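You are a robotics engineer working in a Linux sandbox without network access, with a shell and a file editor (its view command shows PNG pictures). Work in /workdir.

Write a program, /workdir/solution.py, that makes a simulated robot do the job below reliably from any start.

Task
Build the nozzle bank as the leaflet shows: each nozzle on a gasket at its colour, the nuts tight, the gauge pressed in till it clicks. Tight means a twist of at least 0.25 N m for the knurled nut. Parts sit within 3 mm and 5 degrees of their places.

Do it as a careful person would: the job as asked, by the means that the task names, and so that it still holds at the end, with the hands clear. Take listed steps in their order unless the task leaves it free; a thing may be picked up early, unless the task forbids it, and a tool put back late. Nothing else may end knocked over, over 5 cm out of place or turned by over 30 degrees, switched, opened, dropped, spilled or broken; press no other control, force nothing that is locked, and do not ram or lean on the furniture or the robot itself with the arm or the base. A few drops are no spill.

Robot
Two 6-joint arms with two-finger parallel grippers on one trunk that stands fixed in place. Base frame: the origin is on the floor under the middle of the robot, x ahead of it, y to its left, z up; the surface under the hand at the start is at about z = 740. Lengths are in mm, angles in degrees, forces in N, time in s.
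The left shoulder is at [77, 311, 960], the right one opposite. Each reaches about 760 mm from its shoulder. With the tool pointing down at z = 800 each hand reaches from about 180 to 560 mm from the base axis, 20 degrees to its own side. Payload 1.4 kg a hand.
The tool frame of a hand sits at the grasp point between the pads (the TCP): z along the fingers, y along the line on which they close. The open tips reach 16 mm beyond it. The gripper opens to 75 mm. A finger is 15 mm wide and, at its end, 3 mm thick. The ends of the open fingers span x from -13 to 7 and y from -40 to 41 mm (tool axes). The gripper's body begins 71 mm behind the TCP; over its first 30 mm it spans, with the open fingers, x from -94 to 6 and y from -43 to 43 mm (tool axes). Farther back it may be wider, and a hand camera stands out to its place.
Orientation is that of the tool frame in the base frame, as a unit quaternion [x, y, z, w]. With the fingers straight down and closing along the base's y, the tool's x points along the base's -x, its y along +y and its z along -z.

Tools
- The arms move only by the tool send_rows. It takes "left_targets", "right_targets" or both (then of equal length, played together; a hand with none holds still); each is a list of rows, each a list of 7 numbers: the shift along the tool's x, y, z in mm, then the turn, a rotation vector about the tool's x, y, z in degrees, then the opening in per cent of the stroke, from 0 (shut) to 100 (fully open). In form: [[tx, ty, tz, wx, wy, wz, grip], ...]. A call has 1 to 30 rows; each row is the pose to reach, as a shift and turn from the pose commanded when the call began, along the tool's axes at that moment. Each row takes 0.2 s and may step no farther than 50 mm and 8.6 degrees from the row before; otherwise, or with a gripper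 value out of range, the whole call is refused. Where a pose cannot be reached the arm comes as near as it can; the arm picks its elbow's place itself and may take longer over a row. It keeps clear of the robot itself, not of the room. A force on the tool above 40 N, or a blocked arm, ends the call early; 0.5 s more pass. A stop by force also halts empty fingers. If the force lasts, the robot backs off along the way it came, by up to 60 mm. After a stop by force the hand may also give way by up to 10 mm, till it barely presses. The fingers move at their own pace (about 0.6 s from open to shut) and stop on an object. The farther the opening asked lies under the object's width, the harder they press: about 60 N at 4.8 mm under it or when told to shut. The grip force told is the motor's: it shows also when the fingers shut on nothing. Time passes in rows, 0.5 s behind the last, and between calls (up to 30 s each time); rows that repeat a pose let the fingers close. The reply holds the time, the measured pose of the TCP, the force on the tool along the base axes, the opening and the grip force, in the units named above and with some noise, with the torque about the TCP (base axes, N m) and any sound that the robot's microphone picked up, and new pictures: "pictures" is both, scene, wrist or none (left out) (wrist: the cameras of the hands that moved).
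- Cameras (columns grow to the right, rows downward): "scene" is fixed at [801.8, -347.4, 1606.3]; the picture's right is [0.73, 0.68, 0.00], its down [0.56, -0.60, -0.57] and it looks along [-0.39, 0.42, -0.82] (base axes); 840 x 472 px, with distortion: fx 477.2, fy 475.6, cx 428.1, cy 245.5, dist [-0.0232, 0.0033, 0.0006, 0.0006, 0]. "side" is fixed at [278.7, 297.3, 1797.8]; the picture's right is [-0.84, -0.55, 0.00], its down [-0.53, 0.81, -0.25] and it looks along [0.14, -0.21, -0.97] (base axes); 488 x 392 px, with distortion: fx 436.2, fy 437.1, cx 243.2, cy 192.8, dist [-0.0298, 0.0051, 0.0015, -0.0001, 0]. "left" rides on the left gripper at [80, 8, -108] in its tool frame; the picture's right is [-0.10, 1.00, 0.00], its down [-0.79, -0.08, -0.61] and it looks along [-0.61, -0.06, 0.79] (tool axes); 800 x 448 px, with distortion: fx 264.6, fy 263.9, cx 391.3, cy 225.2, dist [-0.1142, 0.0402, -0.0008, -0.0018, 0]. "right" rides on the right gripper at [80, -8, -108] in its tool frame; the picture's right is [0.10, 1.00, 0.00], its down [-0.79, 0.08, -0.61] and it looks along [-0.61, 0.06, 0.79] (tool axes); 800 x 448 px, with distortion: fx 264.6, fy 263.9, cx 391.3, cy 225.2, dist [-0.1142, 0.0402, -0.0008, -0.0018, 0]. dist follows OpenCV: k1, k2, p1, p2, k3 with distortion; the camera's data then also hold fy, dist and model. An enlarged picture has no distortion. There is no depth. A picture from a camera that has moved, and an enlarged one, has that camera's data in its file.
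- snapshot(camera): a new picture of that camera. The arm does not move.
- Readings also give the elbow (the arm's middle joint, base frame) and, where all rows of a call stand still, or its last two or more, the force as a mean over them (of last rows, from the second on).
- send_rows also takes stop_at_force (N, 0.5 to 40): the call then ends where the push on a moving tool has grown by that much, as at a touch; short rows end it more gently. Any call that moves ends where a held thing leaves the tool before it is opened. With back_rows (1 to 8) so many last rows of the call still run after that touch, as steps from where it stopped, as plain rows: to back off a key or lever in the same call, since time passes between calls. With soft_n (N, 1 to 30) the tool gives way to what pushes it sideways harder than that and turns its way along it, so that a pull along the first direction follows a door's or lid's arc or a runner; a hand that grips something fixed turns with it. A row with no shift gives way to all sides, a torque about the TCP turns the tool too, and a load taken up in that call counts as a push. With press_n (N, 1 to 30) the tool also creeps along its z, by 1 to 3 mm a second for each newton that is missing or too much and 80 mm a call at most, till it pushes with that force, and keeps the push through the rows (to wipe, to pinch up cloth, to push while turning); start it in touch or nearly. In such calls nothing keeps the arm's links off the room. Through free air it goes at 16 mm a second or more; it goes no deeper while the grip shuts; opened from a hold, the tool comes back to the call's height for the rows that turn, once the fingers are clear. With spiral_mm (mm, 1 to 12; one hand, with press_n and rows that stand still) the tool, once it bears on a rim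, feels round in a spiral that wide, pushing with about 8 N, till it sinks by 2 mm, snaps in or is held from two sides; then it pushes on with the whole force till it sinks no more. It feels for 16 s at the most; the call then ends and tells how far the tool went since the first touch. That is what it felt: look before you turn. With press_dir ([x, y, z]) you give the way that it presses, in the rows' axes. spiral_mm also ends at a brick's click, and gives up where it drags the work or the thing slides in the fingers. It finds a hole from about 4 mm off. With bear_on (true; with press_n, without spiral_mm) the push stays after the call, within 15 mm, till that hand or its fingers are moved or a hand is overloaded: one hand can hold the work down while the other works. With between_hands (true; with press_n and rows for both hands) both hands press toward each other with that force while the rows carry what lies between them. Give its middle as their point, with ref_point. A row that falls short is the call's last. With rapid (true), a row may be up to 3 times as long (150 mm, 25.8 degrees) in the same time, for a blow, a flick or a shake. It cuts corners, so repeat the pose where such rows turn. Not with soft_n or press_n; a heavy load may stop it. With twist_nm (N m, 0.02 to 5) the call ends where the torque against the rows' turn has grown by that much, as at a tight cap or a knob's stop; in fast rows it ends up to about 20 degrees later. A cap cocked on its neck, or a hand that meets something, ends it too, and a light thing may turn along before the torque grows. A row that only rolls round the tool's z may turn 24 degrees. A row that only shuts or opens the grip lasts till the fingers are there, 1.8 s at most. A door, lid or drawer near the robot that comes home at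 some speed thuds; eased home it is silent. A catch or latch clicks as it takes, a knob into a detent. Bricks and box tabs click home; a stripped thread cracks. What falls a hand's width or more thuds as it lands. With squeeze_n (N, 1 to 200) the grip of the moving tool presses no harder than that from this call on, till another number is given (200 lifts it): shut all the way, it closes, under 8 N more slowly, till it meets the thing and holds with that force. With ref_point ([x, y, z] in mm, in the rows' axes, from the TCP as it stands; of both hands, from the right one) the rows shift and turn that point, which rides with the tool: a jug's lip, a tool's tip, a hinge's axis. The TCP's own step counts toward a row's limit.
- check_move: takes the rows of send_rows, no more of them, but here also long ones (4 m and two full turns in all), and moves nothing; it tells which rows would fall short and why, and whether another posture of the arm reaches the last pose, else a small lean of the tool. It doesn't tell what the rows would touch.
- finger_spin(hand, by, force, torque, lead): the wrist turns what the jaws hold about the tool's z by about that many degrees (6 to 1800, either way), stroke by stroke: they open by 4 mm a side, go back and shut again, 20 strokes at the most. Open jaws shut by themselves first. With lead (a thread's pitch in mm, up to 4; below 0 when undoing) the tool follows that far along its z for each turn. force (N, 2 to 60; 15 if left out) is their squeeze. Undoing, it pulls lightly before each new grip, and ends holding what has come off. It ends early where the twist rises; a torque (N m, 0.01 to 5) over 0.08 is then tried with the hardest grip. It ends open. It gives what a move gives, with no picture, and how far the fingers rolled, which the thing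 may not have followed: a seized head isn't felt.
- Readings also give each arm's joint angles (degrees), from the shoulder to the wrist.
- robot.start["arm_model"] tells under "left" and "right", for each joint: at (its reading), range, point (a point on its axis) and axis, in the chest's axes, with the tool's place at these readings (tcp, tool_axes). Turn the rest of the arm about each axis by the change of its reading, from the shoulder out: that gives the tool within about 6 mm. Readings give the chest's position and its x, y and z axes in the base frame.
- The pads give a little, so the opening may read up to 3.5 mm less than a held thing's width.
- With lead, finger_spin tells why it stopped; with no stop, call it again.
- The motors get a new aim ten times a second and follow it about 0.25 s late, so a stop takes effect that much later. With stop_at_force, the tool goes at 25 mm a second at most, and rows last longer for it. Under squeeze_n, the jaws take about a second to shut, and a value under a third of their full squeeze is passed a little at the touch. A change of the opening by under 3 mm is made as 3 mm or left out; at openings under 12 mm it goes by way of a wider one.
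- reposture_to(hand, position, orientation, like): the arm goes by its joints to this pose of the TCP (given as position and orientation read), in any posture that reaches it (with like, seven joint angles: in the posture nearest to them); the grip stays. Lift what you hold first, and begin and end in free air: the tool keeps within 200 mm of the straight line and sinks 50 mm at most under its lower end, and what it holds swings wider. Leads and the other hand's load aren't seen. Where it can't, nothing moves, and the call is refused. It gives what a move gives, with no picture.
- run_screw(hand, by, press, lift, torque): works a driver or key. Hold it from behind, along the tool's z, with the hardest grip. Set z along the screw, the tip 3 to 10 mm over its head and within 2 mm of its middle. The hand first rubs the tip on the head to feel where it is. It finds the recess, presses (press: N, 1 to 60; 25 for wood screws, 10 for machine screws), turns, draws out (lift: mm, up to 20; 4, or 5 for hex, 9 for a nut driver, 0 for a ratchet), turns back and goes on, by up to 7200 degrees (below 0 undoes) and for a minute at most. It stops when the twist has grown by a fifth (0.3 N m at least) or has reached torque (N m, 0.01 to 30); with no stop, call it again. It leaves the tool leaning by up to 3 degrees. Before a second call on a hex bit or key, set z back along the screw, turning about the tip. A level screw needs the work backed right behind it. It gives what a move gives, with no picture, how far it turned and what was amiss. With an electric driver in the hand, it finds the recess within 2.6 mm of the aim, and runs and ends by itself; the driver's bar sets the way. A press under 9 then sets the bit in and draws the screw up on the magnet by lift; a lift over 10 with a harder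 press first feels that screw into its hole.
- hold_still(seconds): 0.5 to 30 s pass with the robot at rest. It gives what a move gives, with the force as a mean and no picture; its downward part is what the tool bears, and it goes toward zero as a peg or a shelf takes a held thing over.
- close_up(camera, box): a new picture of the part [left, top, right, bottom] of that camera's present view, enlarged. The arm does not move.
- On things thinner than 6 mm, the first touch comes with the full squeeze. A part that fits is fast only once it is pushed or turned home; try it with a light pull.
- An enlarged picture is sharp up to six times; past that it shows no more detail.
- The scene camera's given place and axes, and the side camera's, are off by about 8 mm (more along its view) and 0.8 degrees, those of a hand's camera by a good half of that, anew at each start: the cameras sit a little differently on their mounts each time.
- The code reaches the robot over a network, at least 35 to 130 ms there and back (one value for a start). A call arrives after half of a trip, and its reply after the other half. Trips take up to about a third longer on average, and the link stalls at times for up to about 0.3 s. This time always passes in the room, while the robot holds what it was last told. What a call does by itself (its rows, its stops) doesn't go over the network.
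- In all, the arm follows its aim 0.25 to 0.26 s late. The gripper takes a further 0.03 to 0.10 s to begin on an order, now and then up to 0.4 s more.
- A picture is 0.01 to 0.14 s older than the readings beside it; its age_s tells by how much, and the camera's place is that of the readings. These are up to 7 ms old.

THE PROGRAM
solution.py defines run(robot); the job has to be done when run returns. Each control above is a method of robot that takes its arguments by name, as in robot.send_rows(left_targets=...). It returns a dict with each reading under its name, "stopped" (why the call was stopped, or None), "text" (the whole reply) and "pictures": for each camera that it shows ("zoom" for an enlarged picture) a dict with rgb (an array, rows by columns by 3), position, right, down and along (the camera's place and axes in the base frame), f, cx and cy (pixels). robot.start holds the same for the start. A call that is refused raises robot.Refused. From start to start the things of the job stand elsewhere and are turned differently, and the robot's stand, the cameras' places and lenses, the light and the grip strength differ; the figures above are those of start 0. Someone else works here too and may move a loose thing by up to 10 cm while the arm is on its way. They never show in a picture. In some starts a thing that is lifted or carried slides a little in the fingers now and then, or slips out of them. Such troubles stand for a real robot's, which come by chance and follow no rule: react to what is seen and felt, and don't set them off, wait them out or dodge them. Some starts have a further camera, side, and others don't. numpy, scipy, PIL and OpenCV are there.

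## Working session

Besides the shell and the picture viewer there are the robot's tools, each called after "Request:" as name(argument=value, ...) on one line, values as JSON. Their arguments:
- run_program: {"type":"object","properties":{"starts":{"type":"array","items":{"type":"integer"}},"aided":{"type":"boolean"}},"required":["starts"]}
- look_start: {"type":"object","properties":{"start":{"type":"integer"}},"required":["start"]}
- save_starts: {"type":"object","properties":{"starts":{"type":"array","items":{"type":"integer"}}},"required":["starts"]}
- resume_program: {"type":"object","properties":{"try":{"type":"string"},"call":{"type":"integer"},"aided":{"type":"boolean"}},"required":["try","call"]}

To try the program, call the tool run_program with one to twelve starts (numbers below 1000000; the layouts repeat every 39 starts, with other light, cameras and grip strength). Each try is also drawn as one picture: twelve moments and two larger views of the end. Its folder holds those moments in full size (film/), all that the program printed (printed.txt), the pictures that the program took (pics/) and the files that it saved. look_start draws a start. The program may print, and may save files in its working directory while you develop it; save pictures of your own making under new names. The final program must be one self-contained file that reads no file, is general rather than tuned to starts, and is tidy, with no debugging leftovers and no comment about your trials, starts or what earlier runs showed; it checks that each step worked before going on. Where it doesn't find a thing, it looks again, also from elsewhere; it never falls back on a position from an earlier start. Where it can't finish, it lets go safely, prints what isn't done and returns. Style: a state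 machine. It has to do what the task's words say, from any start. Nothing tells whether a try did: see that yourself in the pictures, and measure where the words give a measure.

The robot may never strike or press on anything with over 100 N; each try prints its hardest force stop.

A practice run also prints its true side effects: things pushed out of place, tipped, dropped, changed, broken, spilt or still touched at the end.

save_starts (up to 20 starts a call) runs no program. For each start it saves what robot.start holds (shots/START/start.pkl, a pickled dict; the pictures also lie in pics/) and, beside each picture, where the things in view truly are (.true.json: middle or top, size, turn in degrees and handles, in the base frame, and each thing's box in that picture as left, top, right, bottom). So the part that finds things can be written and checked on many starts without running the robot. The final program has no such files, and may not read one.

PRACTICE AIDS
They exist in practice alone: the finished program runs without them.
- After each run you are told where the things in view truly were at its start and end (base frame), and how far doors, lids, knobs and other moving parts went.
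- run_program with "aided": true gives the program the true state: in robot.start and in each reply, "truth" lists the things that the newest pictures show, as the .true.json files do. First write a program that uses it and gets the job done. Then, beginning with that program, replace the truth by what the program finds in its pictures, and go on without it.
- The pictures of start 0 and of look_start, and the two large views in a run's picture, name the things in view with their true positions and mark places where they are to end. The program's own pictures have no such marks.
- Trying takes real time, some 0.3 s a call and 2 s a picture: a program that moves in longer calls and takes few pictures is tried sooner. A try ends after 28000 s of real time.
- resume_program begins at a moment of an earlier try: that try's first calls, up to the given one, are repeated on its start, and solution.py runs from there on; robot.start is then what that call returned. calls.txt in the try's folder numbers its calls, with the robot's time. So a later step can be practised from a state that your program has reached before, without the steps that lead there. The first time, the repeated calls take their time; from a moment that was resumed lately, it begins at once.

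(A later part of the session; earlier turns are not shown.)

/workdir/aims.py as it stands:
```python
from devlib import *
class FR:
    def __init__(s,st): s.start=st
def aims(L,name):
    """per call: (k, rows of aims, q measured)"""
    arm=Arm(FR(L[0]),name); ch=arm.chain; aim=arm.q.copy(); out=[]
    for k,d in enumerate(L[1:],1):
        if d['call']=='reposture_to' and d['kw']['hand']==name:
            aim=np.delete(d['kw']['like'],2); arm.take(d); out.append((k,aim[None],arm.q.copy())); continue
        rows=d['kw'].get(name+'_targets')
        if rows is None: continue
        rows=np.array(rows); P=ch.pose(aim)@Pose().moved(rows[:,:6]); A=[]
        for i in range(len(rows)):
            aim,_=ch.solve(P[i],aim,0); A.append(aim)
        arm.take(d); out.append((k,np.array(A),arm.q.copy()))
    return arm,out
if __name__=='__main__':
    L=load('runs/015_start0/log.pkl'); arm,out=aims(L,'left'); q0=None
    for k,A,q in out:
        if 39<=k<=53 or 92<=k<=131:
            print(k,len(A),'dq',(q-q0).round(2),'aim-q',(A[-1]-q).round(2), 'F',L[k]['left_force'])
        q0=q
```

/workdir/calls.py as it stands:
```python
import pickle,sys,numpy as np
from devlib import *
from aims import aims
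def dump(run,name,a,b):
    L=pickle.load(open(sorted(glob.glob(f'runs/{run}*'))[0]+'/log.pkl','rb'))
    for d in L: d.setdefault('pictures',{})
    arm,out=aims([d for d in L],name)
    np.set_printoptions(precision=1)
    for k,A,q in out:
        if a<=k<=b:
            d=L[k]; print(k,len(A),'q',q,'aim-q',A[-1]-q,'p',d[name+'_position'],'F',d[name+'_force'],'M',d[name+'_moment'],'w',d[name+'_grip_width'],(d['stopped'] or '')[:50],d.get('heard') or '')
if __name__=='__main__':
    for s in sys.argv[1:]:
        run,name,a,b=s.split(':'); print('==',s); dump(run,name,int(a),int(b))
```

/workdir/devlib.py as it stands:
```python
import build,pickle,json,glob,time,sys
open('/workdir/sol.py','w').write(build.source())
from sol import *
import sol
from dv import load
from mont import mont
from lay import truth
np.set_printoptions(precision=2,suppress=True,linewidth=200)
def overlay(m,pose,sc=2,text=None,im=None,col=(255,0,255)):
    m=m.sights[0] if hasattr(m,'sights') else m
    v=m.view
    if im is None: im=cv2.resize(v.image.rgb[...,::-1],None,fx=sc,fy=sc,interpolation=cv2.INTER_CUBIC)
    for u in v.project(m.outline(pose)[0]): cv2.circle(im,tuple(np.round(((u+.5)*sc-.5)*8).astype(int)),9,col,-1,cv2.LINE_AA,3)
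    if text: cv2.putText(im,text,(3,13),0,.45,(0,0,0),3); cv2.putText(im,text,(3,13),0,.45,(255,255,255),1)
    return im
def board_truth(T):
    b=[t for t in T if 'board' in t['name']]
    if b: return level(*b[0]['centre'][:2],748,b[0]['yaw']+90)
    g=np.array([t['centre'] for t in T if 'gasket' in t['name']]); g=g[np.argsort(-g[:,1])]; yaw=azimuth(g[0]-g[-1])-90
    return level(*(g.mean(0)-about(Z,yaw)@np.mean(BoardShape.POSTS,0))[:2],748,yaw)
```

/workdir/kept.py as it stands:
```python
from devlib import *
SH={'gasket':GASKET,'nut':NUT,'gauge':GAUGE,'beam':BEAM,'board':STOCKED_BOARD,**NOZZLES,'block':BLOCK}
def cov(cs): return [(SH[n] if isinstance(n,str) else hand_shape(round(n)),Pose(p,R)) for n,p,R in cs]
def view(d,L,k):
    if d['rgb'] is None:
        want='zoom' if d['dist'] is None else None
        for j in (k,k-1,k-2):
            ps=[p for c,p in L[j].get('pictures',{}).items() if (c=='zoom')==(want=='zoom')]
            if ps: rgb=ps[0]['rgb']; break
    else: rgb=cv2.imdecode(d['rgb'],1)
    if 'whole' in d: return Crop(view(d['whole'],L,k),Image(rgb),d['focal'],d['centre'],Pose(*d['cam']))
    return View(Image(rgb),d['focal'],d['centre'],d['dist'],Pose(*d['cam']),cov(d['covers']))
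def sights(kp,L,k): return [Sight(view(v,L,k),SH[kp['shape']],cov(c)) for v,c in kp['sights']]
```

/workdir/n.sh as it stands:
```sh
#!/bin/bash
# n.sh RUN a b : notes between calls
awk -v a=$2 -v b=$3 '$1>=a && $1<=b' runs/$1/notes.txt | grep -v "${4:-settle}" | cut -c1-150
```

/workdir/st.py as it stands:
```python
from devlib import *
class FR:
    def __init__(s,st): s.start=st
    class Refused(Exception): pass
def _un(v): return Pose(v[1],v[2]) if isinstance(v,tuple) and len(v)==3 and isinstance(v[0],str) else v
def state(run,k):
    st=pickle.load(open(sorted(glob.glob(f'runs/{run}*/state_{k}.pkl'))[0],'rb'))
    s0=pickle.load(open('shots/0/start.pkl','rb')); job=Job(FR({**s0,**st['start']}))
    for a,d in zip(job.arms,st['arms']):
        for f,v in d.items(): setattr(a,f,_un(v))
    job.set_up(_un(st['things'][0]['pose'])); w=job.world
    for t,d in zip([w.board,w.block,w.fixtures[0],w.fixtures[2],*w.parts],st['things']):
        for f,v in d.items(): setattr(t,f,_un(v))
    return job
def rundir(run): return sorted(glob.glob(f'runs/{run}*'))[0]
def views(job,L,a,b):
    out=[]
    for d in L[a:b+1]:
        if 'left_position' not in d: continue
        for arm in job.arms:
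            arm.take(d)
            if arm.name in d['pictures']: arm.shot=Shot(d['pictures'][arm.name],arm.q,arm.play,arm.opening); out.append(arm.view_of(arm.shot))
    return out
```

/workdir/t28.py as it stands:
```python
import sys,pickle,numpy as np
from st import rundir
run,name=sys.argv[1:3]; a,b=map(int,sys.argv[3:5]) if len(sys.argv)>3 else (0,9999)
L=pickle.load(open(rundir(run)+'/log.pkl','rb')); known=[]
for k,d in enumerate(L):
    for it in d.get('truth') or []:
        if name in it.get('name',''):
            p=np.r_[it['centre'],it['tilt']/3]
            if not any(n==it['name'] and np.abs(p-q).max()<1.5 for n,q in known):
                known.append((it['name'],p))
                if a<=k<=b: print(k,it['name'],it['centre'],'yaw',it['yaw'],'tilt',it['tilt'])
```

```bash
cd /workdir; ./n.sh 031_start8 265 475 | cut -c1-170; echo; ./n.sh 031_start24 250 525 | cut -c1-170
```

```text
266   height 54.2
266   insert blue True [ 0.2 -0.3  0.5]
271   fit block 0.59 0.69 [-0.2  0.5  0.5 -0.1  0.1 -0.1]
271   fit blue 0.59 1.00 [-0.1  0.3  1.3  0.3 -1.  -0. ]
271   sits blue nozzle blue True False
271 PICK yellow nozzle
273   fit yellow 0.56 1.00 [ 0.   0.1  0.3 -0.1 -0.1  0. ]
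276   round left yellow nozzle 0 [-0.4  0.2 -0.5]
278   shut 19.8 16.5
279 FIT yellow nozzle
280 !! Setback: the left arm was stopped: stopped in row 8 (left hand): the held thing left the tool; the commanded pose is now the measured one
280 RECOVER yellow nozzle
284 SURVEY 
321   fit beam 0.66 0.78 [ 4.6  0.4 -0.8  0.  -0.  -0.1]
321   fit block 0.63 0.75 [ 0.5 -2.4 -1.8 -0.2  0.  -0.8]
321   fit block 0.65 0.74 [-0.8 -2.5 -1.2 -0.7  2.  -0.8]
321   fit block 0.64 0.75 [ 0.7 -1.2 -2.  -0.   0.   0. ]
321   fit block 0.66 0.74 [ 0.1 -1.1 -1.7 -0.3  1.  -0. ]
321   missing [] [9, 9]
321 INSPECT yellow nozzle
325   fit block 0.60 0.66 [ 0.7  1.5  1.3  0.  -0.1  0.2]
325   fit gasket 0.60 0.92 [ 0.2 -0.3 -0.6  1.  -0.2 -0. ]
325   sits gasket yellow True False
328   fit block 0.61 0.69 [-0.4 -0.3  0.5  0.  -0.  -0.1]
328   fit blue 0.56 1.00 [ 0.7  0.5  1.2  0.5 -2.2 -0. ]
328   sits blue nozzle blue True False
331   fit block 0.59 0.68 [-0.3 -0.6  0.7  0.1  0.1 -0.1]
331   fit green 0.55 1.00 [ 0.4  0.   0.6  0.5 -2.3  0. ]
331   sits green nozzle green True False
334   fit block 0.59 0.67 [0.1 0.8 0.1 0.1 0.1 0. ]
334   fit red 0.53 1.00 [ 0.4  0.3  0.2  0.1 -2.6  0. ]
334   sits red nozzle red True False
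334 PICK yellow nozzle
336   fit yellow 0.47 1.00 [-1.2 -0.3 -1.8  1.5 -0.1  2.5]
346 !! Setback: the fingers do not get round the yellow nozzle
346 RECOVER yellow nozzle
348 SURVEY 
385   fit beam 0.79 0.63 [ 4.8  0.5  0.7  0.   0.  -0.2]
385   fit block 0.62 0.69 [ 0.   2.2  0.1  0.1  0.  -0.8]
385   fit block 0.63 0.70 [-0.2  2.1  0.2  0.   0.3 -0.8]
385   fit block 0.62 0.70 [-0.8 -0.  -0.7  0.  -0.   0. ]
385   fit block 0.63 0.70 [-0.4  0.1 -0.8  0.2 -0.5  0. ]
385   missing [] [9, 9]
385 INSPECT yellow nozzle
389   fit block 0.62 0.69 [ 0.9 -0.3 -0.6 -0.3  0.2  0.2]
389   fit gasket 0.59 0.92 [ 0.4 -0.2 -0.8  0.3 -0.5 -0. ]
389   sits gasket yellow True False
392   fit block 0.57 0.69 [ 0.  -0.3  0.9 -0.1  0.  -0.2]
392   fit blue 0.60 1.00 [-0.   0.7  0.8  0.5 -0.7  0. ]
392   sits blue nozzle blue True False
395   fit block 0.58 0.68 [-0.3  0.5  0.5  0.2  0.1 -0.1]
395   fit green 0.55 1.00 [ 0.4 -0.1  0.5  0.3 -2.   0. ]
395   sits green nozzle green True False
398   fit block 0.58 0.67 [-0.5  0.1  0.2  0.1  0.2  0.1]
398   fit red 0.52 1.00 [ 0.5  0.3  0.1 -0.1 -2.1 -0. ]
398   sits red nozzle red True False
398 PICK yellow nozzle
400   fit yellow 0.45 1.00 [-0.  -1.5 -0.9  2.  -0.1  1.2]
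409 !! Setback: the fingers do not get round the yellow nozzle
409 RECOVER yellow nozzle
411 SURVEY 
448   fit beam 0.67 0.58 [ 5.5  0.7  1.  -0.   0.  -0.2]
448   fit block 0.57 0.69 [ 0.7  2.3 -0.8  0.   0.  -0.8]
448   fit block 0.57 0.68 [ 0.8  2.3 -0.8  0.1 -0.2 -0.8]
448   fit block 0.56 0.69 [ 0.2 -0.1 -1.8 -0.  -0.   0.1]
448   fit block 0.57 0.69 [ 0.5 -0.  -1.9  0.  -0.5  0. ]
448   missing [] [9, 9]
448 INSPECT yellow nozzle
452   fit block 0.59 0.69 [ 0.6 -0.2  0.2 -0.2  0.2  0.2]
452   fit gasket 0.60 0.92 [ 0.3 -0.3 -0.7  0.3 -0.  -0. ]
452   sits gasket yellow True False
455   fit block 0.59 0.69 [-0.4 -0.4  0.8 -0.1  0.1 -0.1]
455   fit blue 0.60 1.00 [-0.3  0.4  2.   0.1 -0.8 -0. ]
455   sits blue nozzle blue True False
458   fit block 0.58 0.68 [-0.4  0.1  1.   0.2  0.  -0.1]
458   fit green 0.55 1.00 [ 0.4 -0.1  0.6  0.3 -1.9 -0. ]
458   sits green nozzle green True False
461   fit block 0.58 0.67 [-0.3  0.6 -0.5  0.   0.3  0. ]
461   fit red 0.53 1.00 [ 0.4  0.3  0.4  0.1 -2.1  0. ]
461   sits red nozzle red True False
461 PICK yellow nozzle
463   fit yellow 0.44 1.00 [ 0.4 -1.6 -0.2  2.3 -0.2 -0.2]
470 !! Setback: the fingers do not get round the yellow nozzle
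470 RECOVER yellow nozzle
472 FINISH yellow nozzle
473 !! Not done: put on the yellow nozzle at the yellow port; put on the nut at the red port; put on the nut at the green port; put on the nut at the 

251   fit block 0.63 0.88 [-0.3 -0.1  0.5  0.   0.  -0.2]
251   fit gasket 0.57 0.92 [-0.1  0.1  1.1 -2.6  0.6 -0. ]
251   sits gasket green True False
254   fit block 0.62 0.88 [-0.  -0.3  0.  -0.1  0.1  0. ]
254   fit gasket 0.48 0.92 [-0.6  0.   0.9 -0.4 -1.3 -0. ]
254   sits gasket red True False
254 PICK red nozzle
256   fit red 0.56 1.00 [-0.5  0.3  0.2 -0.2 -0.1  0. ]
260   round left red nozzle 0 [-0.6  0.3  0. ]
262   shut 19.7 18.0
263 FIT red nozzle
264 !! Setback: the left arm was stopped: stopped in row 1 (left hand): the held thing left the tool; the commanded pose is now the measured one
264 RECOVER red nozzle
268 SURVEY 
305   fit beam 0.67 0.63 [ 1.6  0.   1.9 -0.  -0.  -0. ]
305   fit block 0.62 0.76 [-1.1 -1.5  0.5 -0.   0.  -1.3]
305   fit block 0.62 0.76 [-1.3 -1.5  0.5 -0.   0.3 -1.3]
305   fit block 0.66 0.82 [-0.8  1.3 -0.4  0.1  0.   0. ]
305   fit block 0.66 0.82 [-1.   1.3 -0.5  0.2  0.4  0. ]
305   missing [] [9, 9]
305 INSPECT red nozzle
308   fit block 0.63 0.86 [ 0.5  1.5 -0.9  0.1 -0.   0.1]
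308   fit gasket 0.53 0.92 [-0.  -0.2 -0.5 -0.4 -0.3 -0. ]
308   sits gasket yellow True False
312   fit block 0.62 0.86 [-0.  -2.3  0.6 -0.2  0.1 -0. ]
312   fit gasket 0.44 0.92 [-0.4  0.1  1.3 -1.3  0.4  0. ]
312   sits gasket blue True False
315   fit block 0.63 0.88 [-0.1 -0.   0.2  0.   0.1 -0.1]
315   fit gasket 0.46 0.92 [-0.4  0.2  0.7  2.5 -1.1 -0. ]
315   sits gasket green True False
318   fit block 0.63 0.89 [ 0.5  0.1  0.  -0.1  0.1 -0. ]
318   fit gasket 0.51 0.92 [-0.1  0.1  1.  -3.3 -2.1 -0. ]
318   sits gasket red True False
318 PICK red nozzle
320   fit red 0.58 1.00 [-0.2 -0.2 -0.2  0.3  0.2  0. ]
323   round left red nozzle 0 [-0.5 -0.3 -1.1]
325   shut 19.1 17.4
326 FIT red nozzle
329   fit red 0.50 1.00 [-1.3  0.4 -1.  -0.2 -1.  -0. ]
329   fit block 0.62 0.77 [-0.9 -0.7  0.6  0.1  0.2  0.1]
333   height 54.1
333   insert red True [0.6 0.  0.4]
338   fit block 0.62 0.80 [-1.6  1.1 -0.3  0.   0.2 -0.2]
338   fit red 0.61 1.00 [ 0.3 -0.1  1.1 -0.2 -2.2  0. ]
338   sits red nozzle red True False
338 PICK green nozzle
340   fit green 0.60 0.99 [ 1.9 -0.3  0.8 -0.3 -0.8 -0. ]
342   round left green nozzle 0 [-0.3 -0.4  2. ]
344   shut 19.7 16.7
345 FIT green nozzle
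348   fit green 0.55 1.00 [-0.1  0.2 -0.3  0.3 -0.9  0.1]
348   fit block 0.64 0.69 [ 1.4 -0.1 -0.   0.2 -0.1  0.1]
352   height 54.7
352   insert green True [-0.3  0.3  1. ]
357   fit block 0.62 0.74 [-0.9  0.2  0.4  0.1  0.  -0.1]
357   fit green 0.63 1.00 [ 0.2  0.1  0.8 -0.7 -1.4  0. ]
357   sits green nozzle green True False
357 PICK blue nozzle
359   fit blue 0.66 1.00 [ 2.3  0.8  0.   0.6 -0.8 -0. ]
362   round left blue nozzle 0 [-0.3 -0.2  0. ]
364   shut 19.7 16.7
365 FIT blue nozzle
368   fit blue 0.55 1.00 [-0.3  0.1 -0.3  0.3 -0.6  0. ]
368   fit block 0.64 0.66 [ 1.1 -0.6 -0.9 -0.3 -0.   0.2]
373   height 54.8
373   insert blue True [-0.4  0.2  1.1]
378   fit block 0.62 0.68 [-1.1  0.6  0.4 -0.   0.1 -0.1]
378   fit blue 0.67 1.00 [-0.1  0.   1.5 -0.2 -1.2  0. ]
378   sits blue nozzle blue True False
378 PICK yellow nozzle
380   fit yellow 0.24 1.00 [ 3.4 -8.9 -0.9 -0.1  0.1  2.2]
380 !! Setback: the yellow nozzle is not where it was
380 RECOVER yellow nozzle
382 SURVEY 
419   fit beam 0.56 0.57 [ 2.2 -0.1  2.8 -0.   0.   0. ]
419   fit block 0.61 0.73 [-0.8 -5.   0.2  0.1 -0.  -1.4]
419   fit block 0.61 0.73 [-0.5 -5.1  0.1  0.  -0.4 -1.4]
419   fit block 0.58 0.70 [ 0.8  0.7 -0.4  0.2 -0.   0. ]
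419   fit block 0.59 0.72 [ 1.3  0.6 -0.7  0.2 -0.9  0. ]
419   missing [] [9, 9]
419 INSPECT yellow nozzle
422   fit block 0.66 0.66 [ 0.7  1.8 -0.9 -0.1 -0.1  0.1]
422   fit gasket 0.56 0.92 [ 0.1 -0.1 -0.8 -0.5  0.1  0. ]
422   sits gasket yellow True False
426   fit block 0.61 0.67 [ 0.1 -2.1  0.8 -0.1  0.2 -0.1]
426   fit blue 0.58 1.00 [ 0.5  0.   1.7 -0.4 -1.6  0. ]
426   sits blue nozzle blue True False
429   fit block 0.63 0.68 [ 0.2 -0.2  0.8  0.1 -0.1 -0. ]
429   fit green 0.64 1.00 [ 0.1  0.2  1.2 -0.5 -0.9  0. ]
429   sits green nozzle green True False
432   fit block 0.63 0.67 [-0.2 -0.4  0.2  0.   0.2  0. ]
432   fit red 0.62 1.00 [ 0.   0.1  0.4 -0.4 -1.1 -0. ]
432   sits red nozzle red True False
432 PICK yellow nozzle
434   fit yellow 0.60 1.00 [-0.7  0.3  0.4  0.1 -0.3  0.6]
446 !! Setback: the left arm was stopped: stopped in row 9 (left hand): the force on the tool passed its limit at 41 N (the readings are from after th
446 RECOVER yellow nozzle
448 PICK yellow nozzle
450   fit yellow 0.53 1.00 [-0.3 -0.8  0.1  0.  -0.1 -0.2]
459 !! Setback: the left arm was stopped: stopped in row 9 (left hand): the force on the tool passed its limit at 40 N (the readings are from after th
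459 RECOVER yellow nozzle
461 SURVEY 
498   fit beam 0.54 0.78 [ 0.6  0.   0.3  0.  -0.   0. ]
498   fit block 0.63 0.77 [-1.5  1.5  0.1 -0.   0.  -1.3]
498   fit block 0.63 0.77 [-1.6  1.5  0.2 -0.   0.2 -1.3]
498   fit block 0.63 0.77 [-1.6  1.4 -0.9 -0.   0.   0. ]
498   fit block 0.63 0.77 [-1.7  1.4 -0.9 -0.   0.1  0. ]
498   missing [] [9, 9]
498 INSPECT yellow nozzle
501   fit block 0.63 0.65 [ 1.3  1.6  0.2  0.1 -0.1  0.1]
501   fit gasket 0.54 0.92 [ 0.2 -0.1 -1.  -0.3 -0.4 -0. ]
501   sits gasket yellow True False
505   fit block 0.60 0.66 [ 0.2 -2.3 -0.1 -0.1  0.2 -0.1]
505   fit blue 0.61 1.00 [ 0.2  0.2  0.7 -0.2 -0.8  0. ]
505   sits blue nozzle blue True False
508   fit block 0.64 0.68 [-0.1 -0.2  0.5  0.1 -0.1 -0.1]
508   fit green 0.64 1.00 [ 0.1  0.2  1.1 -0.5 -1.   0. ]
508   sits green nozzle green True False
511   fit block 0.63 0.67 [0.3 0.2 0.1 0.1 0.1 0.1]
511   fit red 0.62 1.00 [-0.1 -0.1 -0.  -0.6 -0.9 -0. ]
511   sits red nozzle red True False
511 PICK yellow nozzle
513   fit yellow 0.56 1.00 [-0.1 -0.3  0.3  0.1 -0.3 -1. ]
522 !! Setback: the fingers do not get round the yellow nozzle
522 RECOVER yellow nozzle
524 FINISH yellow nozzle
525 !! Not done: put on the yellow nozzle at the yellow port; put on the nut at the red port; put on the nut at the green port; put on the nut at the 
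```

```bash
cd /workdir; ./n.sh 031_start18 170 346 | cut -c1-170; cat kp.py
```

```text
171   shut 27.7 13.4
172 FIT gasket
175   fit gasket 0.56 1.00 [-0.5  0.2 -0.7 -2.1 -0.  -0.3]
175   fit block 0.65 0.86 [ 1.4  0.3 -0.6  0.1 -0.2  0.1]
182   height 54.0
182   insert green True [ 0.3 -0.4  4. ]
187   fit block 0.65 0.92 [-1.3 -0.5  0.3 -0.1  0.1  0. ]
187   fit gasket 0.63 0.90 [ 0.5  0.4 -0.3  0.4  0.7  0. ]
187   sits gasket green True False
187 PICK gasket
189   fit gasket 0.72 1.00 [-1.6 -0.8  1.1  1.7 -1.3  0. ]
198   round left gasket 0 [0.2 2.  1.9]
200   shut 27.5 13.7
201 FIT gasket
205   fit gasket 0.32 1.00 [-0.5 -0.2 -1.4 10.3 -0.9  1.5]
205 !! Setback: the gasket does not sit in the fingers as it should
205 RECOVER gasket
210   fit gasket 0.56 1.00 [ 0.6 -0.3 -2.7  8.9 -0.4  1.2]
215   fit gasket 0.70 1.00 [ 0.3 -1.6 -0.2 -0.2 -1.   0. ]
217 PICK gasket
219   fit gasket 0.66 1.00 [ 1.1 -0.2 -0.2 -0.4 -0.4  0. ]
223   round left gasket 0 [-0.  -0.2  1.5]
225   shut 27.5 14.0
226 FIT gasket
230   fit gasket 0.31 1.00 [-0.1  0.1  0.4  0.1 -1.1  0. ]
230 !! Setback: the gasket does not sit in the fingers as it should
230 RECOVER gasket
235   fit gasket 0.63 1.00 [-0.1 -0.3  0.7  0.3 -2.3  0. ]
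240   fit gasket 0.68 1.00 [-0.4 -0.6 -0.3 -0.1 -0.1  0. ]
242 PICK gasket
244   fit gasket 0.68 1.00 [ 1.3 -1.2  0.2 -0.5 -0.4 -0. ]
253   round left gasket 0 [-2.2  0.9  1.5]
255   shut 28.1 11.7
256 FIT gasket
259   fit gasket 0.27 1.00 [-0.1  0.2  0.9 -0.3 -1.1 -0. ]
259 !! Setback: the gasket does not sit in the fingers as it should
259 RECOVER gasket
264   fit gasket 0.65 1.00 [ 0.2 -0.1  0.7 -0.3 -1.6 -0. ]
269   fit gasket 0.67 1.00 [-0.9 -0.   0.  -0.5 -0.3  0. ]
271 SURVEY 
306   fit beam 0.73 0.60 [-3.7  0.2  2.1  0.   0.  -0.1]
306   fit block 0.58 0.93 [ 3.7 -1.6 -0.4  0.   0.  -2.1]
306   fit block 0.58 0.93 [ 3.5 -1.6 -0.4  0.   0.2 -2.1]
306   fit block 0.61 0.93 [ 0.2  0.2 -0.7  0.2  0.  -0.1]
306   fit block 0.61 0.93 [ 0.1  0.2 -0.7  0.3  0.2 -0.1]
306   missing [] [9, 8]
306 INSPECT gasket
310   fit block 0.65 0.92 [ 0.8 -0.2  0.3 -0.2  0.1 -0.1]
310   fit gasket 0.49 0.90 [-0.1  0.3 -0.7  0.3 -0.1  0. ]
310   sits gasket yellow True False
313   fit block 0.64 0.92 [-1.1  0.4  0.1 -0.   0.1  0. ]
313   fit gasket 0.57 0.92 [ 0.2 -0.3 -0.7  0.5  0.5 -0. ]
313   sits gasket blue True False
317   fit block 0.64 0.92 [-0.   1.1 -0.4  0.2  0.   0.1]
317   fit gasket 0.60 0.93 [ 0.1  0.2  0.7 -1.6  0.3 -0. ]
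317   sits gasket green True False
317 PICK gasket
320   fit gasket 0.66 1.00 [ 0.5  0.2 -0.5  0.1 -0.2 -0. ]
326   round left gasket 0 [-0.4  0.2  1.7]
328   shut 28.1 9.2
329 FIT gasket
333   fit gasket 0.33 1.00 [-0.2  0.1  0.6  0.1 -1.2 -0. ]
333 !! Setback: the gasket does not sit in the fingers as it should
333 RECOVER gasket
338   fit gasket 0.65 1.00 [-0.6 -0.3  1.6  0.5 -2.5 -0. ]
343   fit gasket 0.66 1.00 [-0.7 -0.1 -0.2 -0.1 -0.1 -0. ]
345 FINISH gasket
346 !! Not done: put on the gasket at the red port; put on the yellow nozzle at the yellow port; put on the blue nozzle at the blue port; put on the g
"""kp.py RUN:k[:shape] ... overlays of kept fits"""
from kept import *
def over(run,ks,shape=None,cache={}):
    if run not in cache: cache.clear(); cache[run]=load(sorted(glob.glob(f'runs/{run}*'))[0]+'/log.pkl')
    L=cache[run]; out=[]
    for k in ks:
        for kp in L[k].get('keep',[]):
            if (shape and kp['shape']!=shape) or (not shape and kp['shape']=='block'): continue
            s=sights(kp,L,k)[-1]; n=s.view.image.size[0]
            out.append(overlay(s,Pose(*kp['pose']),400/n if n<500 else 1,f"{run[:3]}/{run[9:]} {k} {kp['shape']} {kp['score']:.2f}"))
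    return out
if __name__=='__main__':
    ims=[]
    for a in sys.argv[1:]:
        run,ks,*sh=a.split(':'); ims+=over(run,map(int,ks.split(',')),*sh)
    mont(ims,3 if len(ims)>4 else 2,'v/a.png')
```

```bash
cd /workdir; python3 kp.py 031_start18:205,230,259,333:gasket 031_start8:336,400,463:yellow 031_start24:434,513:yellow
```

```text
(no output)
```

View /workdir/v/a.png

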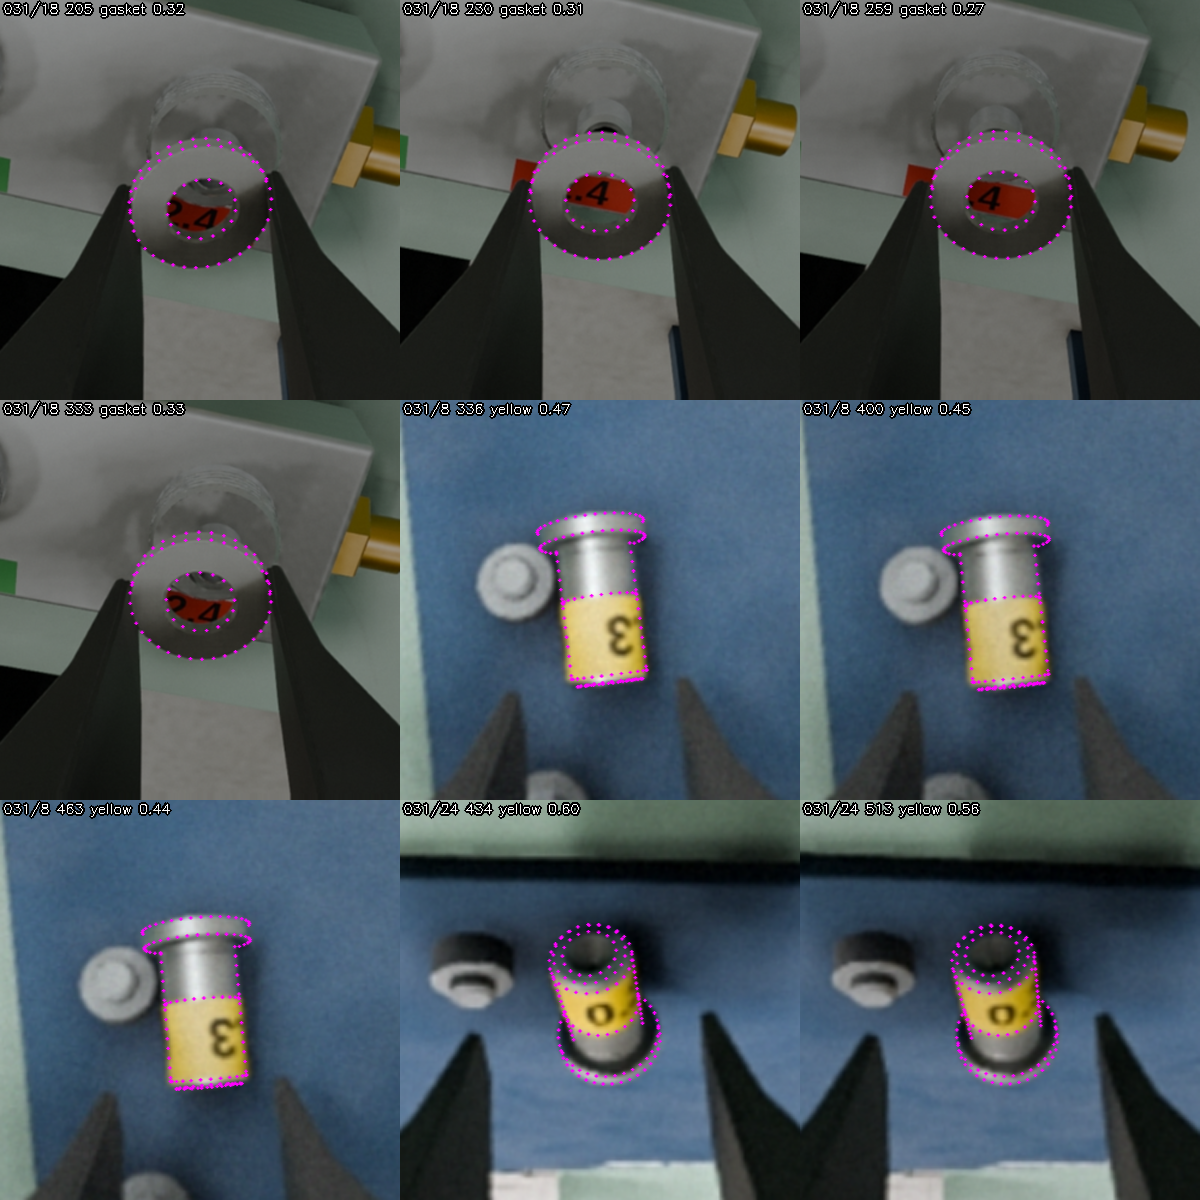

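```bash
cd /workdir; python3 t28.py 031_start24 'yellow nozzle'; python3 t28.py 031_start24 'red nozzle'; python3 t28.py 031_start8 'yellow nozzle'; python3 calls.py 031_start24:left:433:447 031_start8:left:335:346 | cut -c1-220
```

```text
0 yellow nozzle [446.0, 250.0, 769.0] yaw 67.0 tilt 0
51 yellow nozzle [399.0, 270.0, 760.0] yaw -39.0 tilt 97
63 yellow nozzle [400.0, 267.0, 760.0] yaw 9.0 tilt 97
64 yellow nozzle [402.0, 264.0, 760.0] yaw 85.0 tilt 97
345 yellow nozzle [403.0, 256.0, 760.0] yaw 98.0 tilt 97
0 red nozzle [457.0, 393.0, 769.0] yaw -42.0 tilt 0
201 red nozzle [452.0, 321.0, 769.0] yaw -32.0 tilt 0
202 red nozzle [451.0, 303.0, 769.0] yaw -33.0 tilt 0
326 red nozzle [453.0, 302.0, 788.0] yaw -44.0 tilt 0
327 red nozzle [289.0, 134.0, 835.0] yaw -50.0 tilt 0
330 red nozzle [285.0, 132.0, 824.0] yaw -50.0 tilt 2
331 red nozzle [287.0, 132.0, 824.0] yaw -50.0 tilt 2
333 red nozzle [286.0, 133.0, 815.0] yaw -50.0 tilt 2
0 yellow nozzle [478.0, 302.0, 769.0] yaw 94.0 tilt 0
279 yellow nozzle [477.0, 301.0, 784.0] yaw 94.0 tilt 0
280 yellow nozzle [472.0, 211.0, 760.0] yaw -172.0 tilt 97
473 yellow nozzle [470.0, 211.0, 760.0] yaw -175.0 tilt 97
== 031_start24:left:433:447
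433 16 q [ 15.1  10.1 145.8  -6.1 106.4  22.5] aim-q [-0.   0.7  0.1 -0.6  0.3  0.1] p [362.8, 250.5, 794.2] F [-0.8, -0.2, 3.0] M [0.03, 0.13, -0.03] w 44.4  
434 1 q [ 15.1  10.1 145.9  -6.1 106.4  22.5] aim-q [-0.   0.7  0.1 -0.5  0.3  0.1] p [362.8, 250.6, 794.2] F [0.4, 0.2, 2.4] M [0.01, 0.08, -0.03] w 44.4  
435 5 q [ 13.5  16.6 143.7 -11.2 105.7  21.6] aim-q [-0.   0.8 -0.5 -0.4 -0.2 -0. ] p [379.9, 253.7, 777.2] F [1.0, -2.0, 2.0] M [0.1, 0.14, 0.12] w 44.4  
436 5 q [ 13.9  17.1 143.8 -10.8 106.2  22. ] aim-q [-0.2  0.3 -0.5 -0.8 -0.5 -0.2] p [376.2, 253.4, 773.8] F [-1.7, -0.9, 1.2] M [0.04, 0.11, 0.05] w 44.4  
437 5 q [ 13.9  16.7 143.5 -10.7 106.3  21.9] aim-q [-0.2  0.5 -0.5 -0.6 -0.6 -0.1] p [379.1, 253.0, 776.9] F [-3.9, 0.4, 1.9] M [0.0, 0.0, 0.05] w 44.4  
438 7 q [ 13.1  19.7 142.2 -12.2 105.5  20.5] aim-q [-0.5  3.1 -1.2 -3.  -0.4  0.3] p [385.2, 255.0, 767.8] F [-16.6, 0.8, 19.0] M [-0.53, -0.33, -0.18] w 44.1  
439 6 q [ 14.   16.6 143.2 -10.5 106.1  21.9] aim-q [-0.3  0.5 -0.2 -0.8 -0.4 -0.1] p [380.4, 251.6, 777.9] F [-1.5, 0.8, 1.1] M [0.04, 0.08, -0.07] w 44.4  
440 5 q [ 13.8  16.7 143.9 -11.1 106.2  22.1] aim-q [-0.3  0.5 -0.6 -0.6 -0.6 -0.3] p [377.7, 253.3, 775.7] F [-2.7, -0.7, 2.4] M [0.06, 0.12, 0.06] w 44.4  
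441 5 q [ 13.6  16.5 143.6 -10.5 105.8  21.8] aim-q [-0.   0.7 -0.5 -1.  -0.2 -0. ] p [378.0, 253.6, 776.8] F [-2.8, -0.7, 1.2] M [0.02, 0.04, 0.01] w 44.4  
442 5 q [ 13.7  16.6 143.4 -10.3 105.8  21.8] aim-q [-0.1  0.6 -0.3 -1.3 -0.1 -0. ] p [378.6, 253.0, 777.0] F [-3.2, 0.4, 2.7] M [0.05, 0.1, 0.01] w 44.4  
443 8 q [ 13.   19.8 141.7 -11.7 104.9  20. ] aim-q [-0.7  4.1 -1.3 -4.2  0.1  0.7] p [385.9, 253.6, 767.9] F [-19.2, 2.1, 26.4] M [-0.65, -0.36, -0.25] w 43.8  
444 6 q [ 13.7  16.4 143.8 -10.7 105.7  21.9] aim-q [-0.1  0.8 -0.7 -0.9 -0.  -0.1] p [377.6, 252.6, 776.8] F [-3.5, -1.0, 2.5] M [0.03, 0.07, 0.02] w 44.4  
445 5 q [ 13.8  16.9 143.4 -10.7 106.1  22.2] aim-q [-0.2  0.5 -0.5 -0.9 -0.3 -0.4] p [378.8, 252.7, 775.7] F [-3.7, -0.9, 1.7] M [0.01, 0.05, 0.05] w 44.4  
446 9 q [ 13.   19.7 140.9 -10.  104.7  19.5] aim-q [-0.9  5.5 -1.3 -6.5  0.2  1. ] p [385.4, 253.8, 768.9] F [0.7, -0.7, 0.9] M [-0.02, 0.07, -0.05] w 44.4 stopped in row 9 (left hand): the force on the too 
447 9 q [ 13.5  13.2 141.   -4.1 104.7  20.3] aim-q [-0.5  4.2 -0.1 -5.7  0.6  1. ] p [381.3, 251.5, 794.8] F [3.3, -0.1, -2.2] M [-0.03, -0.04, -0.03] w 44.4  
== 031_start8:left:335:346
335 23 q [ 34.3  64.5  61.1  72.  121.2 -54.2] aim-q [ 0.2  1.  -0.7  0.8  0.8 -0.5] p [462.6, 165.9, 798.6] F [-5.1, 4.9, 0.8] M [-0.09, -0.07, 0.05] w 32.5  
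336 1 q [ 34.3  64.5  61.1  72.  121.2 -54.2] aim-q [ 0.2  1.  -0.7  0.8  0.8 -0.5] p [462.6, 165.9, 798.6] F [-5.2, 4.9, 0.9] M [-0.07, -0.07, 0.06] w 32.5  
337 5 q [ 32.8  65.9  64.4  67.7 121.8 -55.1] aim-q [-0.3  0.8 -0.2 -0.2  0.7 -0.1] p [461.9, 181.8, 776.1] F [1.8, -2.6, 0.1] M [-0.01, 0.06, 0.03] w 32.5  
338 6 q [ 32.8  65.9  63.3  68.4 121.8 -55. ] aim-q [-0.3  0.8  0.2 -0.3  0.7 -0.1] p [464.8, 179.9, 779.9] F [2.0, -2.0, 0.2] M [-0.02, 0.09, 0.05] w 32.5  
339 5 q [ 32.7  66.   63.6  68.3 121.9 -54.9] aim-q [-0.2  0.6  0.2 -0.3  0.6 -0.2] p [463.7, 181.1, 778.6] F [0.8, -1.5, -0.1] M [0.0, 0.09, 0.05] w 32.5  
340 6 q [ 31.9  66.2  65.9  65.3 122.7 -56.2] aim-q [-0.8  0.8  1.3 -1.9  0.3 -0.3] p [465.2, 189.4, 768.9] F [2.1, -5.3, 4.3] M [-0.19, 0.16, 0.09] w 32.5  
341 6 q [ 32.7  66.   63.5  68.4 121.9 -54.7] aim-q [-0.2  0.6  0.3 -0.4  0.6 -0.3] p [463.9, 181.3, 778.9] F [-0.6, 0.1, 0.9] M [-0.01, 0.02, 0.04] w 32.5  
342 7 q [ 31.9  65.9  66.5  64.7 123.1 -56.3] aim-q [-1.   1.1  1.4 -2.1  0.  -0.5] p [465.3, 190.2, 768.9] F [4.0, -7.1, 4.9] M [-0.24, 0.21, 0.17] w 32.5  
343 6 q [ 32.7  65.8  63.8  68.3 122.1 -54.9] aim-q [-0.2  0.8 -0.  -0.3  0.5 -0.2] p [463.5, 181.6, 779.6] F [2.7, -2.2, 1.2] M [0.01, 0.1, 0.04] w 32.5  
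344 5 q [ 32.8  65.8  63.4  68.4 122.  -54.9] aim-q [-0.2  0.8  0.2 -0.3  0.4 -0.1] p [465.1, 180.2, 780.7] F [2.0, -1.7, 1.1] M [0.0, 0.06, 0.04] w 32.5  
345 5 q [ 32.8  65.9  63.7  68.1 121.7 -54.7] aim-q [-0.2  0.7  0.2 -0.3  0.7 -0.1] p [463.4, 180.0, 778.4] F [1.2, -2.2, 0.3] M [-0.05, 0.1, 0.06] w 32.5  
346 8 q [ 32.3  65.9  66.4  64.7 122.7 -56.1] aim-q [-1.3  1.3  2.  -2.9  0.3 -0.4] p [464.4, 186.8, 768.5] F [4.6, -8.5, 6.7] M [-0.23, 0.33, 0.14] w 32.5  
```

```bash
cd /workdir; ./n.sh 031_start24 38 72 | cut -c1-190; python3 t28.py 031_start24 'manifold block' 38 60;  python3 calls.py 031_start24:left:44:54 | cut -c1-220; python3 t28.py 031_start24 'white gasket' 38 110
```

```text
38   fit beam 0.66 0.66 [ 1.   0.1  1.  -0.  -0.  -0. ]
38   fit block 0.63 1.00 [-7.1  3.2  1.2  0.  -0.  -0.9]
38   fit block 0.63 1.00 [-6.7  3.2  1.  -0.  -0.7 -0.9]
38   missing [] [9, 9]
38 FETCH_BLOCK 
41   fit block 0.61 0.65 [ 0.5 -0.4 -0.1 -0.1  0.  -0.2]
45   round left block 16 [ 0.5 -0.8  0.7]
47   shut 31.3 58.3
47   to [284.   0. 740.] 82
50   fit block 0.65 0.51 [-1.9 -0.5  1.5  0.1 -3.1 -0.8]
50   lifted 817.0 [529.3 164.  801.8] 2.6 [ 15.9  53.7  52.9  64.7  80.7 -36.4] 17.691861886991273
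53   fit block 0.76 0.50 [-4.4 -0.6  2.3 -0.5 -7.4 -4.1]
58   fit block 0.67 0.60 [-0.2 -2.3  0.6 -0.1  0.1  0. ]
58   left block [282.8  -4.9 740.6] 87
58 PICK gasket
60   fit gasket 0.33 1.00 [-2.4  3.7  0.3 -0.8 -0.4 -0. ]
67   round left gasket 0 [ 1.5  0.7 -0.1]
69   shut 17.1 7.7
69 !! Setback: the gasket is not in the fingers
69 RECOVER gasket
48 manifold block [531.0, 186.0, 796.0] yaw 88.0 tilt 2
49 manifold block [531.0, 186.0, 832.0] yaw 88.0 tilt 3
51 manifold block [283.0, 15.0, 847.0] yaw 86.0 tilt 7
54 manifold block [283.0, 17.0, 770.0] yaw 87.0 tilt 0
== 031_start24:left:44:54
44 5 q [ 15.9  53.3  64.   52.8  81.3 -36.4] aim-q [ 0.2  1.  -0.3 -0.5  0.2  0.3] p [525.2, 168.4, 813.7] F [-1.1, 0.3, 0.7] M [-0.02, 0.09, 0.01] w 58.0  
45 5 q [ 16.   55.5  63.1  51.5  81.1 -36.4] aim-q [ 0.3  0.7 -0.1 -1.   0.1  0.5] p [529.0, 165.3, 799.9] F [-4.5, 1.8, 1.4] M [0.05, 0.15, -0.03] w 58.0  
46 2 q [ 16.   55.5  63.1  51.6  81.1 -36.4] aim-q [ 0.2  0.2 -0.1 -0.   0.1  0.1] p [529.1, 165.8, 800.3] F [-3.2, 0.7, -1.0] M [0.01, -0.01, 0.03] w 58.0  
47 3 q [ 16.   55.5  63.1  51.6  81.  -36.3] aim-q [ 0.1  0.2 -0.1 -0.1  0.2 -0. ] p [528.6, 165.4, 800.3] F [-3.7, 1.2, -0.3] M [-0.07, 0.07, -0.02] w 31.3  
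48 15 q [ 16.   55.   58.9  57.4  80.8 -36.4] aim-q [ 0.1 -7.2 -3.  -1.   0.2  0.1] p [526.9, 165.4, 822.2] F [-2.7, 1.2, -17.8] M [-0.12, 0.06, 0.03] w 31.3  
49 11 q [ 15.9  53.7  52.9  64.7  80.7 -36.4] aim-q [ 0.1 -7.  -3.9 -0.2  0.3  0.1] p [527.3, 165.5, 858.7] F [0.5, 0.1, -18.6] M [-0.16, 0.08, 0.01] w 31.3  
50 1 q [ 15.9  53.7  52.9  64.7  80.7 -36.4] aim-q [ 0.1 -6.9 -3.9 -0.2  0.3  0.1] p [527.4, 165.5, 858.9] F [1.0, -0.2, -18.4] M [-0.14, 0.09, 0.04] w 31.3  
51 30 q [53.7 25.2 96.9 47.4 88.6 -4.8] aim-q [-0.1 -5.2 -2.5  0.3  1.6  0.2] p [280.3, -0.2, 875.2] F [4.0, -4.8, -15.8] M [-0.2, 0.18, -0.05] w 31.0  
52 1 q [53.6 25.2 96.9 47.4 88.6 -4.8] aim-q [-0.  -5.2 -2.5  0.3  1.7  0.2] p [280.3, -0.1, 875.1] F [2.7, -3.7, -16.3] M [-0.23, 0.19, 0.01] w 31.0  
53 1 q [53.6 25.2 96.9 47.4 88.6 -4.8] aim-q [-0.  -5.2 -2.5  0.3  1.7  0.2] p [280.3, -0.1, 875.1] F [3.3, -3.6, -16.5] M [-0.23, 0.18, -0.08] w 31.0  
54 30 q [53.9 39.1 94.7 43.2 89.8 -4.7] aim-q [-0.1  0.3 -0.2  0.2  0.3  0. ] p [282.2, -0.3, 796.3] F [-2.0, 1.7, -0.7] M [-0.11, -0.06, -0.02] w 31.0  
51 white gasket [398.0, 230.0, 759.0] yaw -79.0 tilt 41
69 white gasket [398.0, 229.0, 760.0] yaw -86.0 tilt 47
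71 white gasket [394.0, 242.0, 755.0] yaw -82.0 tilt 22
```

```bash
cd /workdir; for s in 8 12 16 18 19 21 24 25; do echo == $s; grep -E "lifted|left block| to \[" runs/031_start$s/notes.txt | cut -c1-200; done; cat t28.py
```

```text
== 8
45   round left block 24 [-0.  -0.6  1.1]
47   to [525.4 111.5 749.5] 86
52   left block [531.1 113.2 749.5] 87
67   round left block 12 [-0.9  1.3  0.1]
69   to [300.  84. 740.] 98
72   lifted 817.0 [535.4 103.7 807.1] 10.7 [ 24.6  55.7  47.   63.4  83.4 -27.1] 16.59415722891911
79   left block [306.1  68.9 741. ] 103
== 12
49   round left block 28 [0.5 0.2 1. ]
51   to [526.6 127.1 749.4] -106
56   left block [534.3 121.5 749.1] -106
60   round left block 24 [1.3 1.1 1.1]
62   to [292.  28. 740.] -90
65   lifted 817.5 [531.5 122.9 801.6] 1.6 [ 16.9  49.7  60.6  53.6  73.5 -43.5] 18.008613940568807
72   left block [295.3  24.9 740.2] -90
== 16
45   round left block 24 [ 0.8 -0.8  0.7]
47   to [268.   0. 740.] -98
50   lifted 809.5 [503.3  44.6 794.7] 1.2 [ 28.3  48.4  64.8  43.4  79.7 -27.3] 17.820161604922305
57   left block [271.8  -2.7 739.7] -98
== 18
41   round left block 24 [ 2.3 -0.5  0.1]
43   to [566.8 161.1 749. ] -90
48   left block [573.5 160.9 748.7] -89
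79   round left block 20 [-2.8  0.9  1.6]
81   to [563.5 220.9 748.7] -89
87   left block [565.3 225.  748.7] -89
94   round left block 24 [1.1 0.4 0.5]
96   to [292.   0. 740.] -90
99   lifted 823.5 [562.2 226.9 807.9] 1.5 [  5.9  52.3  54.8  54.7  78.4 -30.9] 17.8141379764108
108   left block [292.9  -0.1 740.4] -90
== 19
46   round left block 16 [ 0.9 -0.8  0.9]
48   to [300.   0. 740.] -90
51   lifted 823.5 [537.8 127.2 812.4] 1.2 [ 20.7  46.5  62.3  48.8  86.6 -19.2] 17.122877317061285
59   left block [305.4  -7.8 740.6] -91
== 21
45   round left block 16 [-1.7  0.2  1.7]
47   to [260.  28. 740.] -98
50   lifted 817.0 [465.1  50.3 802. ] 1.5 [ 27.4  51.4  57.5  58.3  87.  -13.4] 17.843280931743152
57   left block [260.4  29.8 739.7] -98
== 24
45   round left block 16 [ 0.5 -0.8  0.7]
47   to [284.   0. 740.] 82
50   lifted 817.0 [529.3 164.  801.8] 2.6 [ 15.9  53.7  52.9  64.7  80.7 -36.4] 17.691861886991273
58   left block [282.8  -4.9 740.6] 87
== 25
57   round left block 24 [0.5 1.1 1.1]
59   to [308.  84. 740.] 90
62   lifted 817.0 [586.4 209.9 803.9] 1.2 [  9.3  50.8  58.5  46.2  80.1 -17.2] 17.51089417156454
70   left block [310.5  73.1 740.4] 85
import sys,pickle,numpy as np
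from st import rundir
run,name=sys.argv[1:3]; a,b=map(int,sys.argv[3:5]) if len(sys.argv)>3 else (0,9999)
L=pickle.load(open(rundir(run)+'/log.pkl','rb')); known=[]
for k,d in enumerate(L):
    for it in d.get('truth') or []:
        if name in it.get('name',''):
            p=np.r_[it['centre'],it['tilt']/3]
            if not any(n==it['name'] and np.abs(p-q).max()<1.5 for n,q in known):
                known.append((it['name'],p))
                if a<=k<=b: print(k,it['name'],it['centre'],'yaw',it['yaw'],'tilt',it['tilt'])
```

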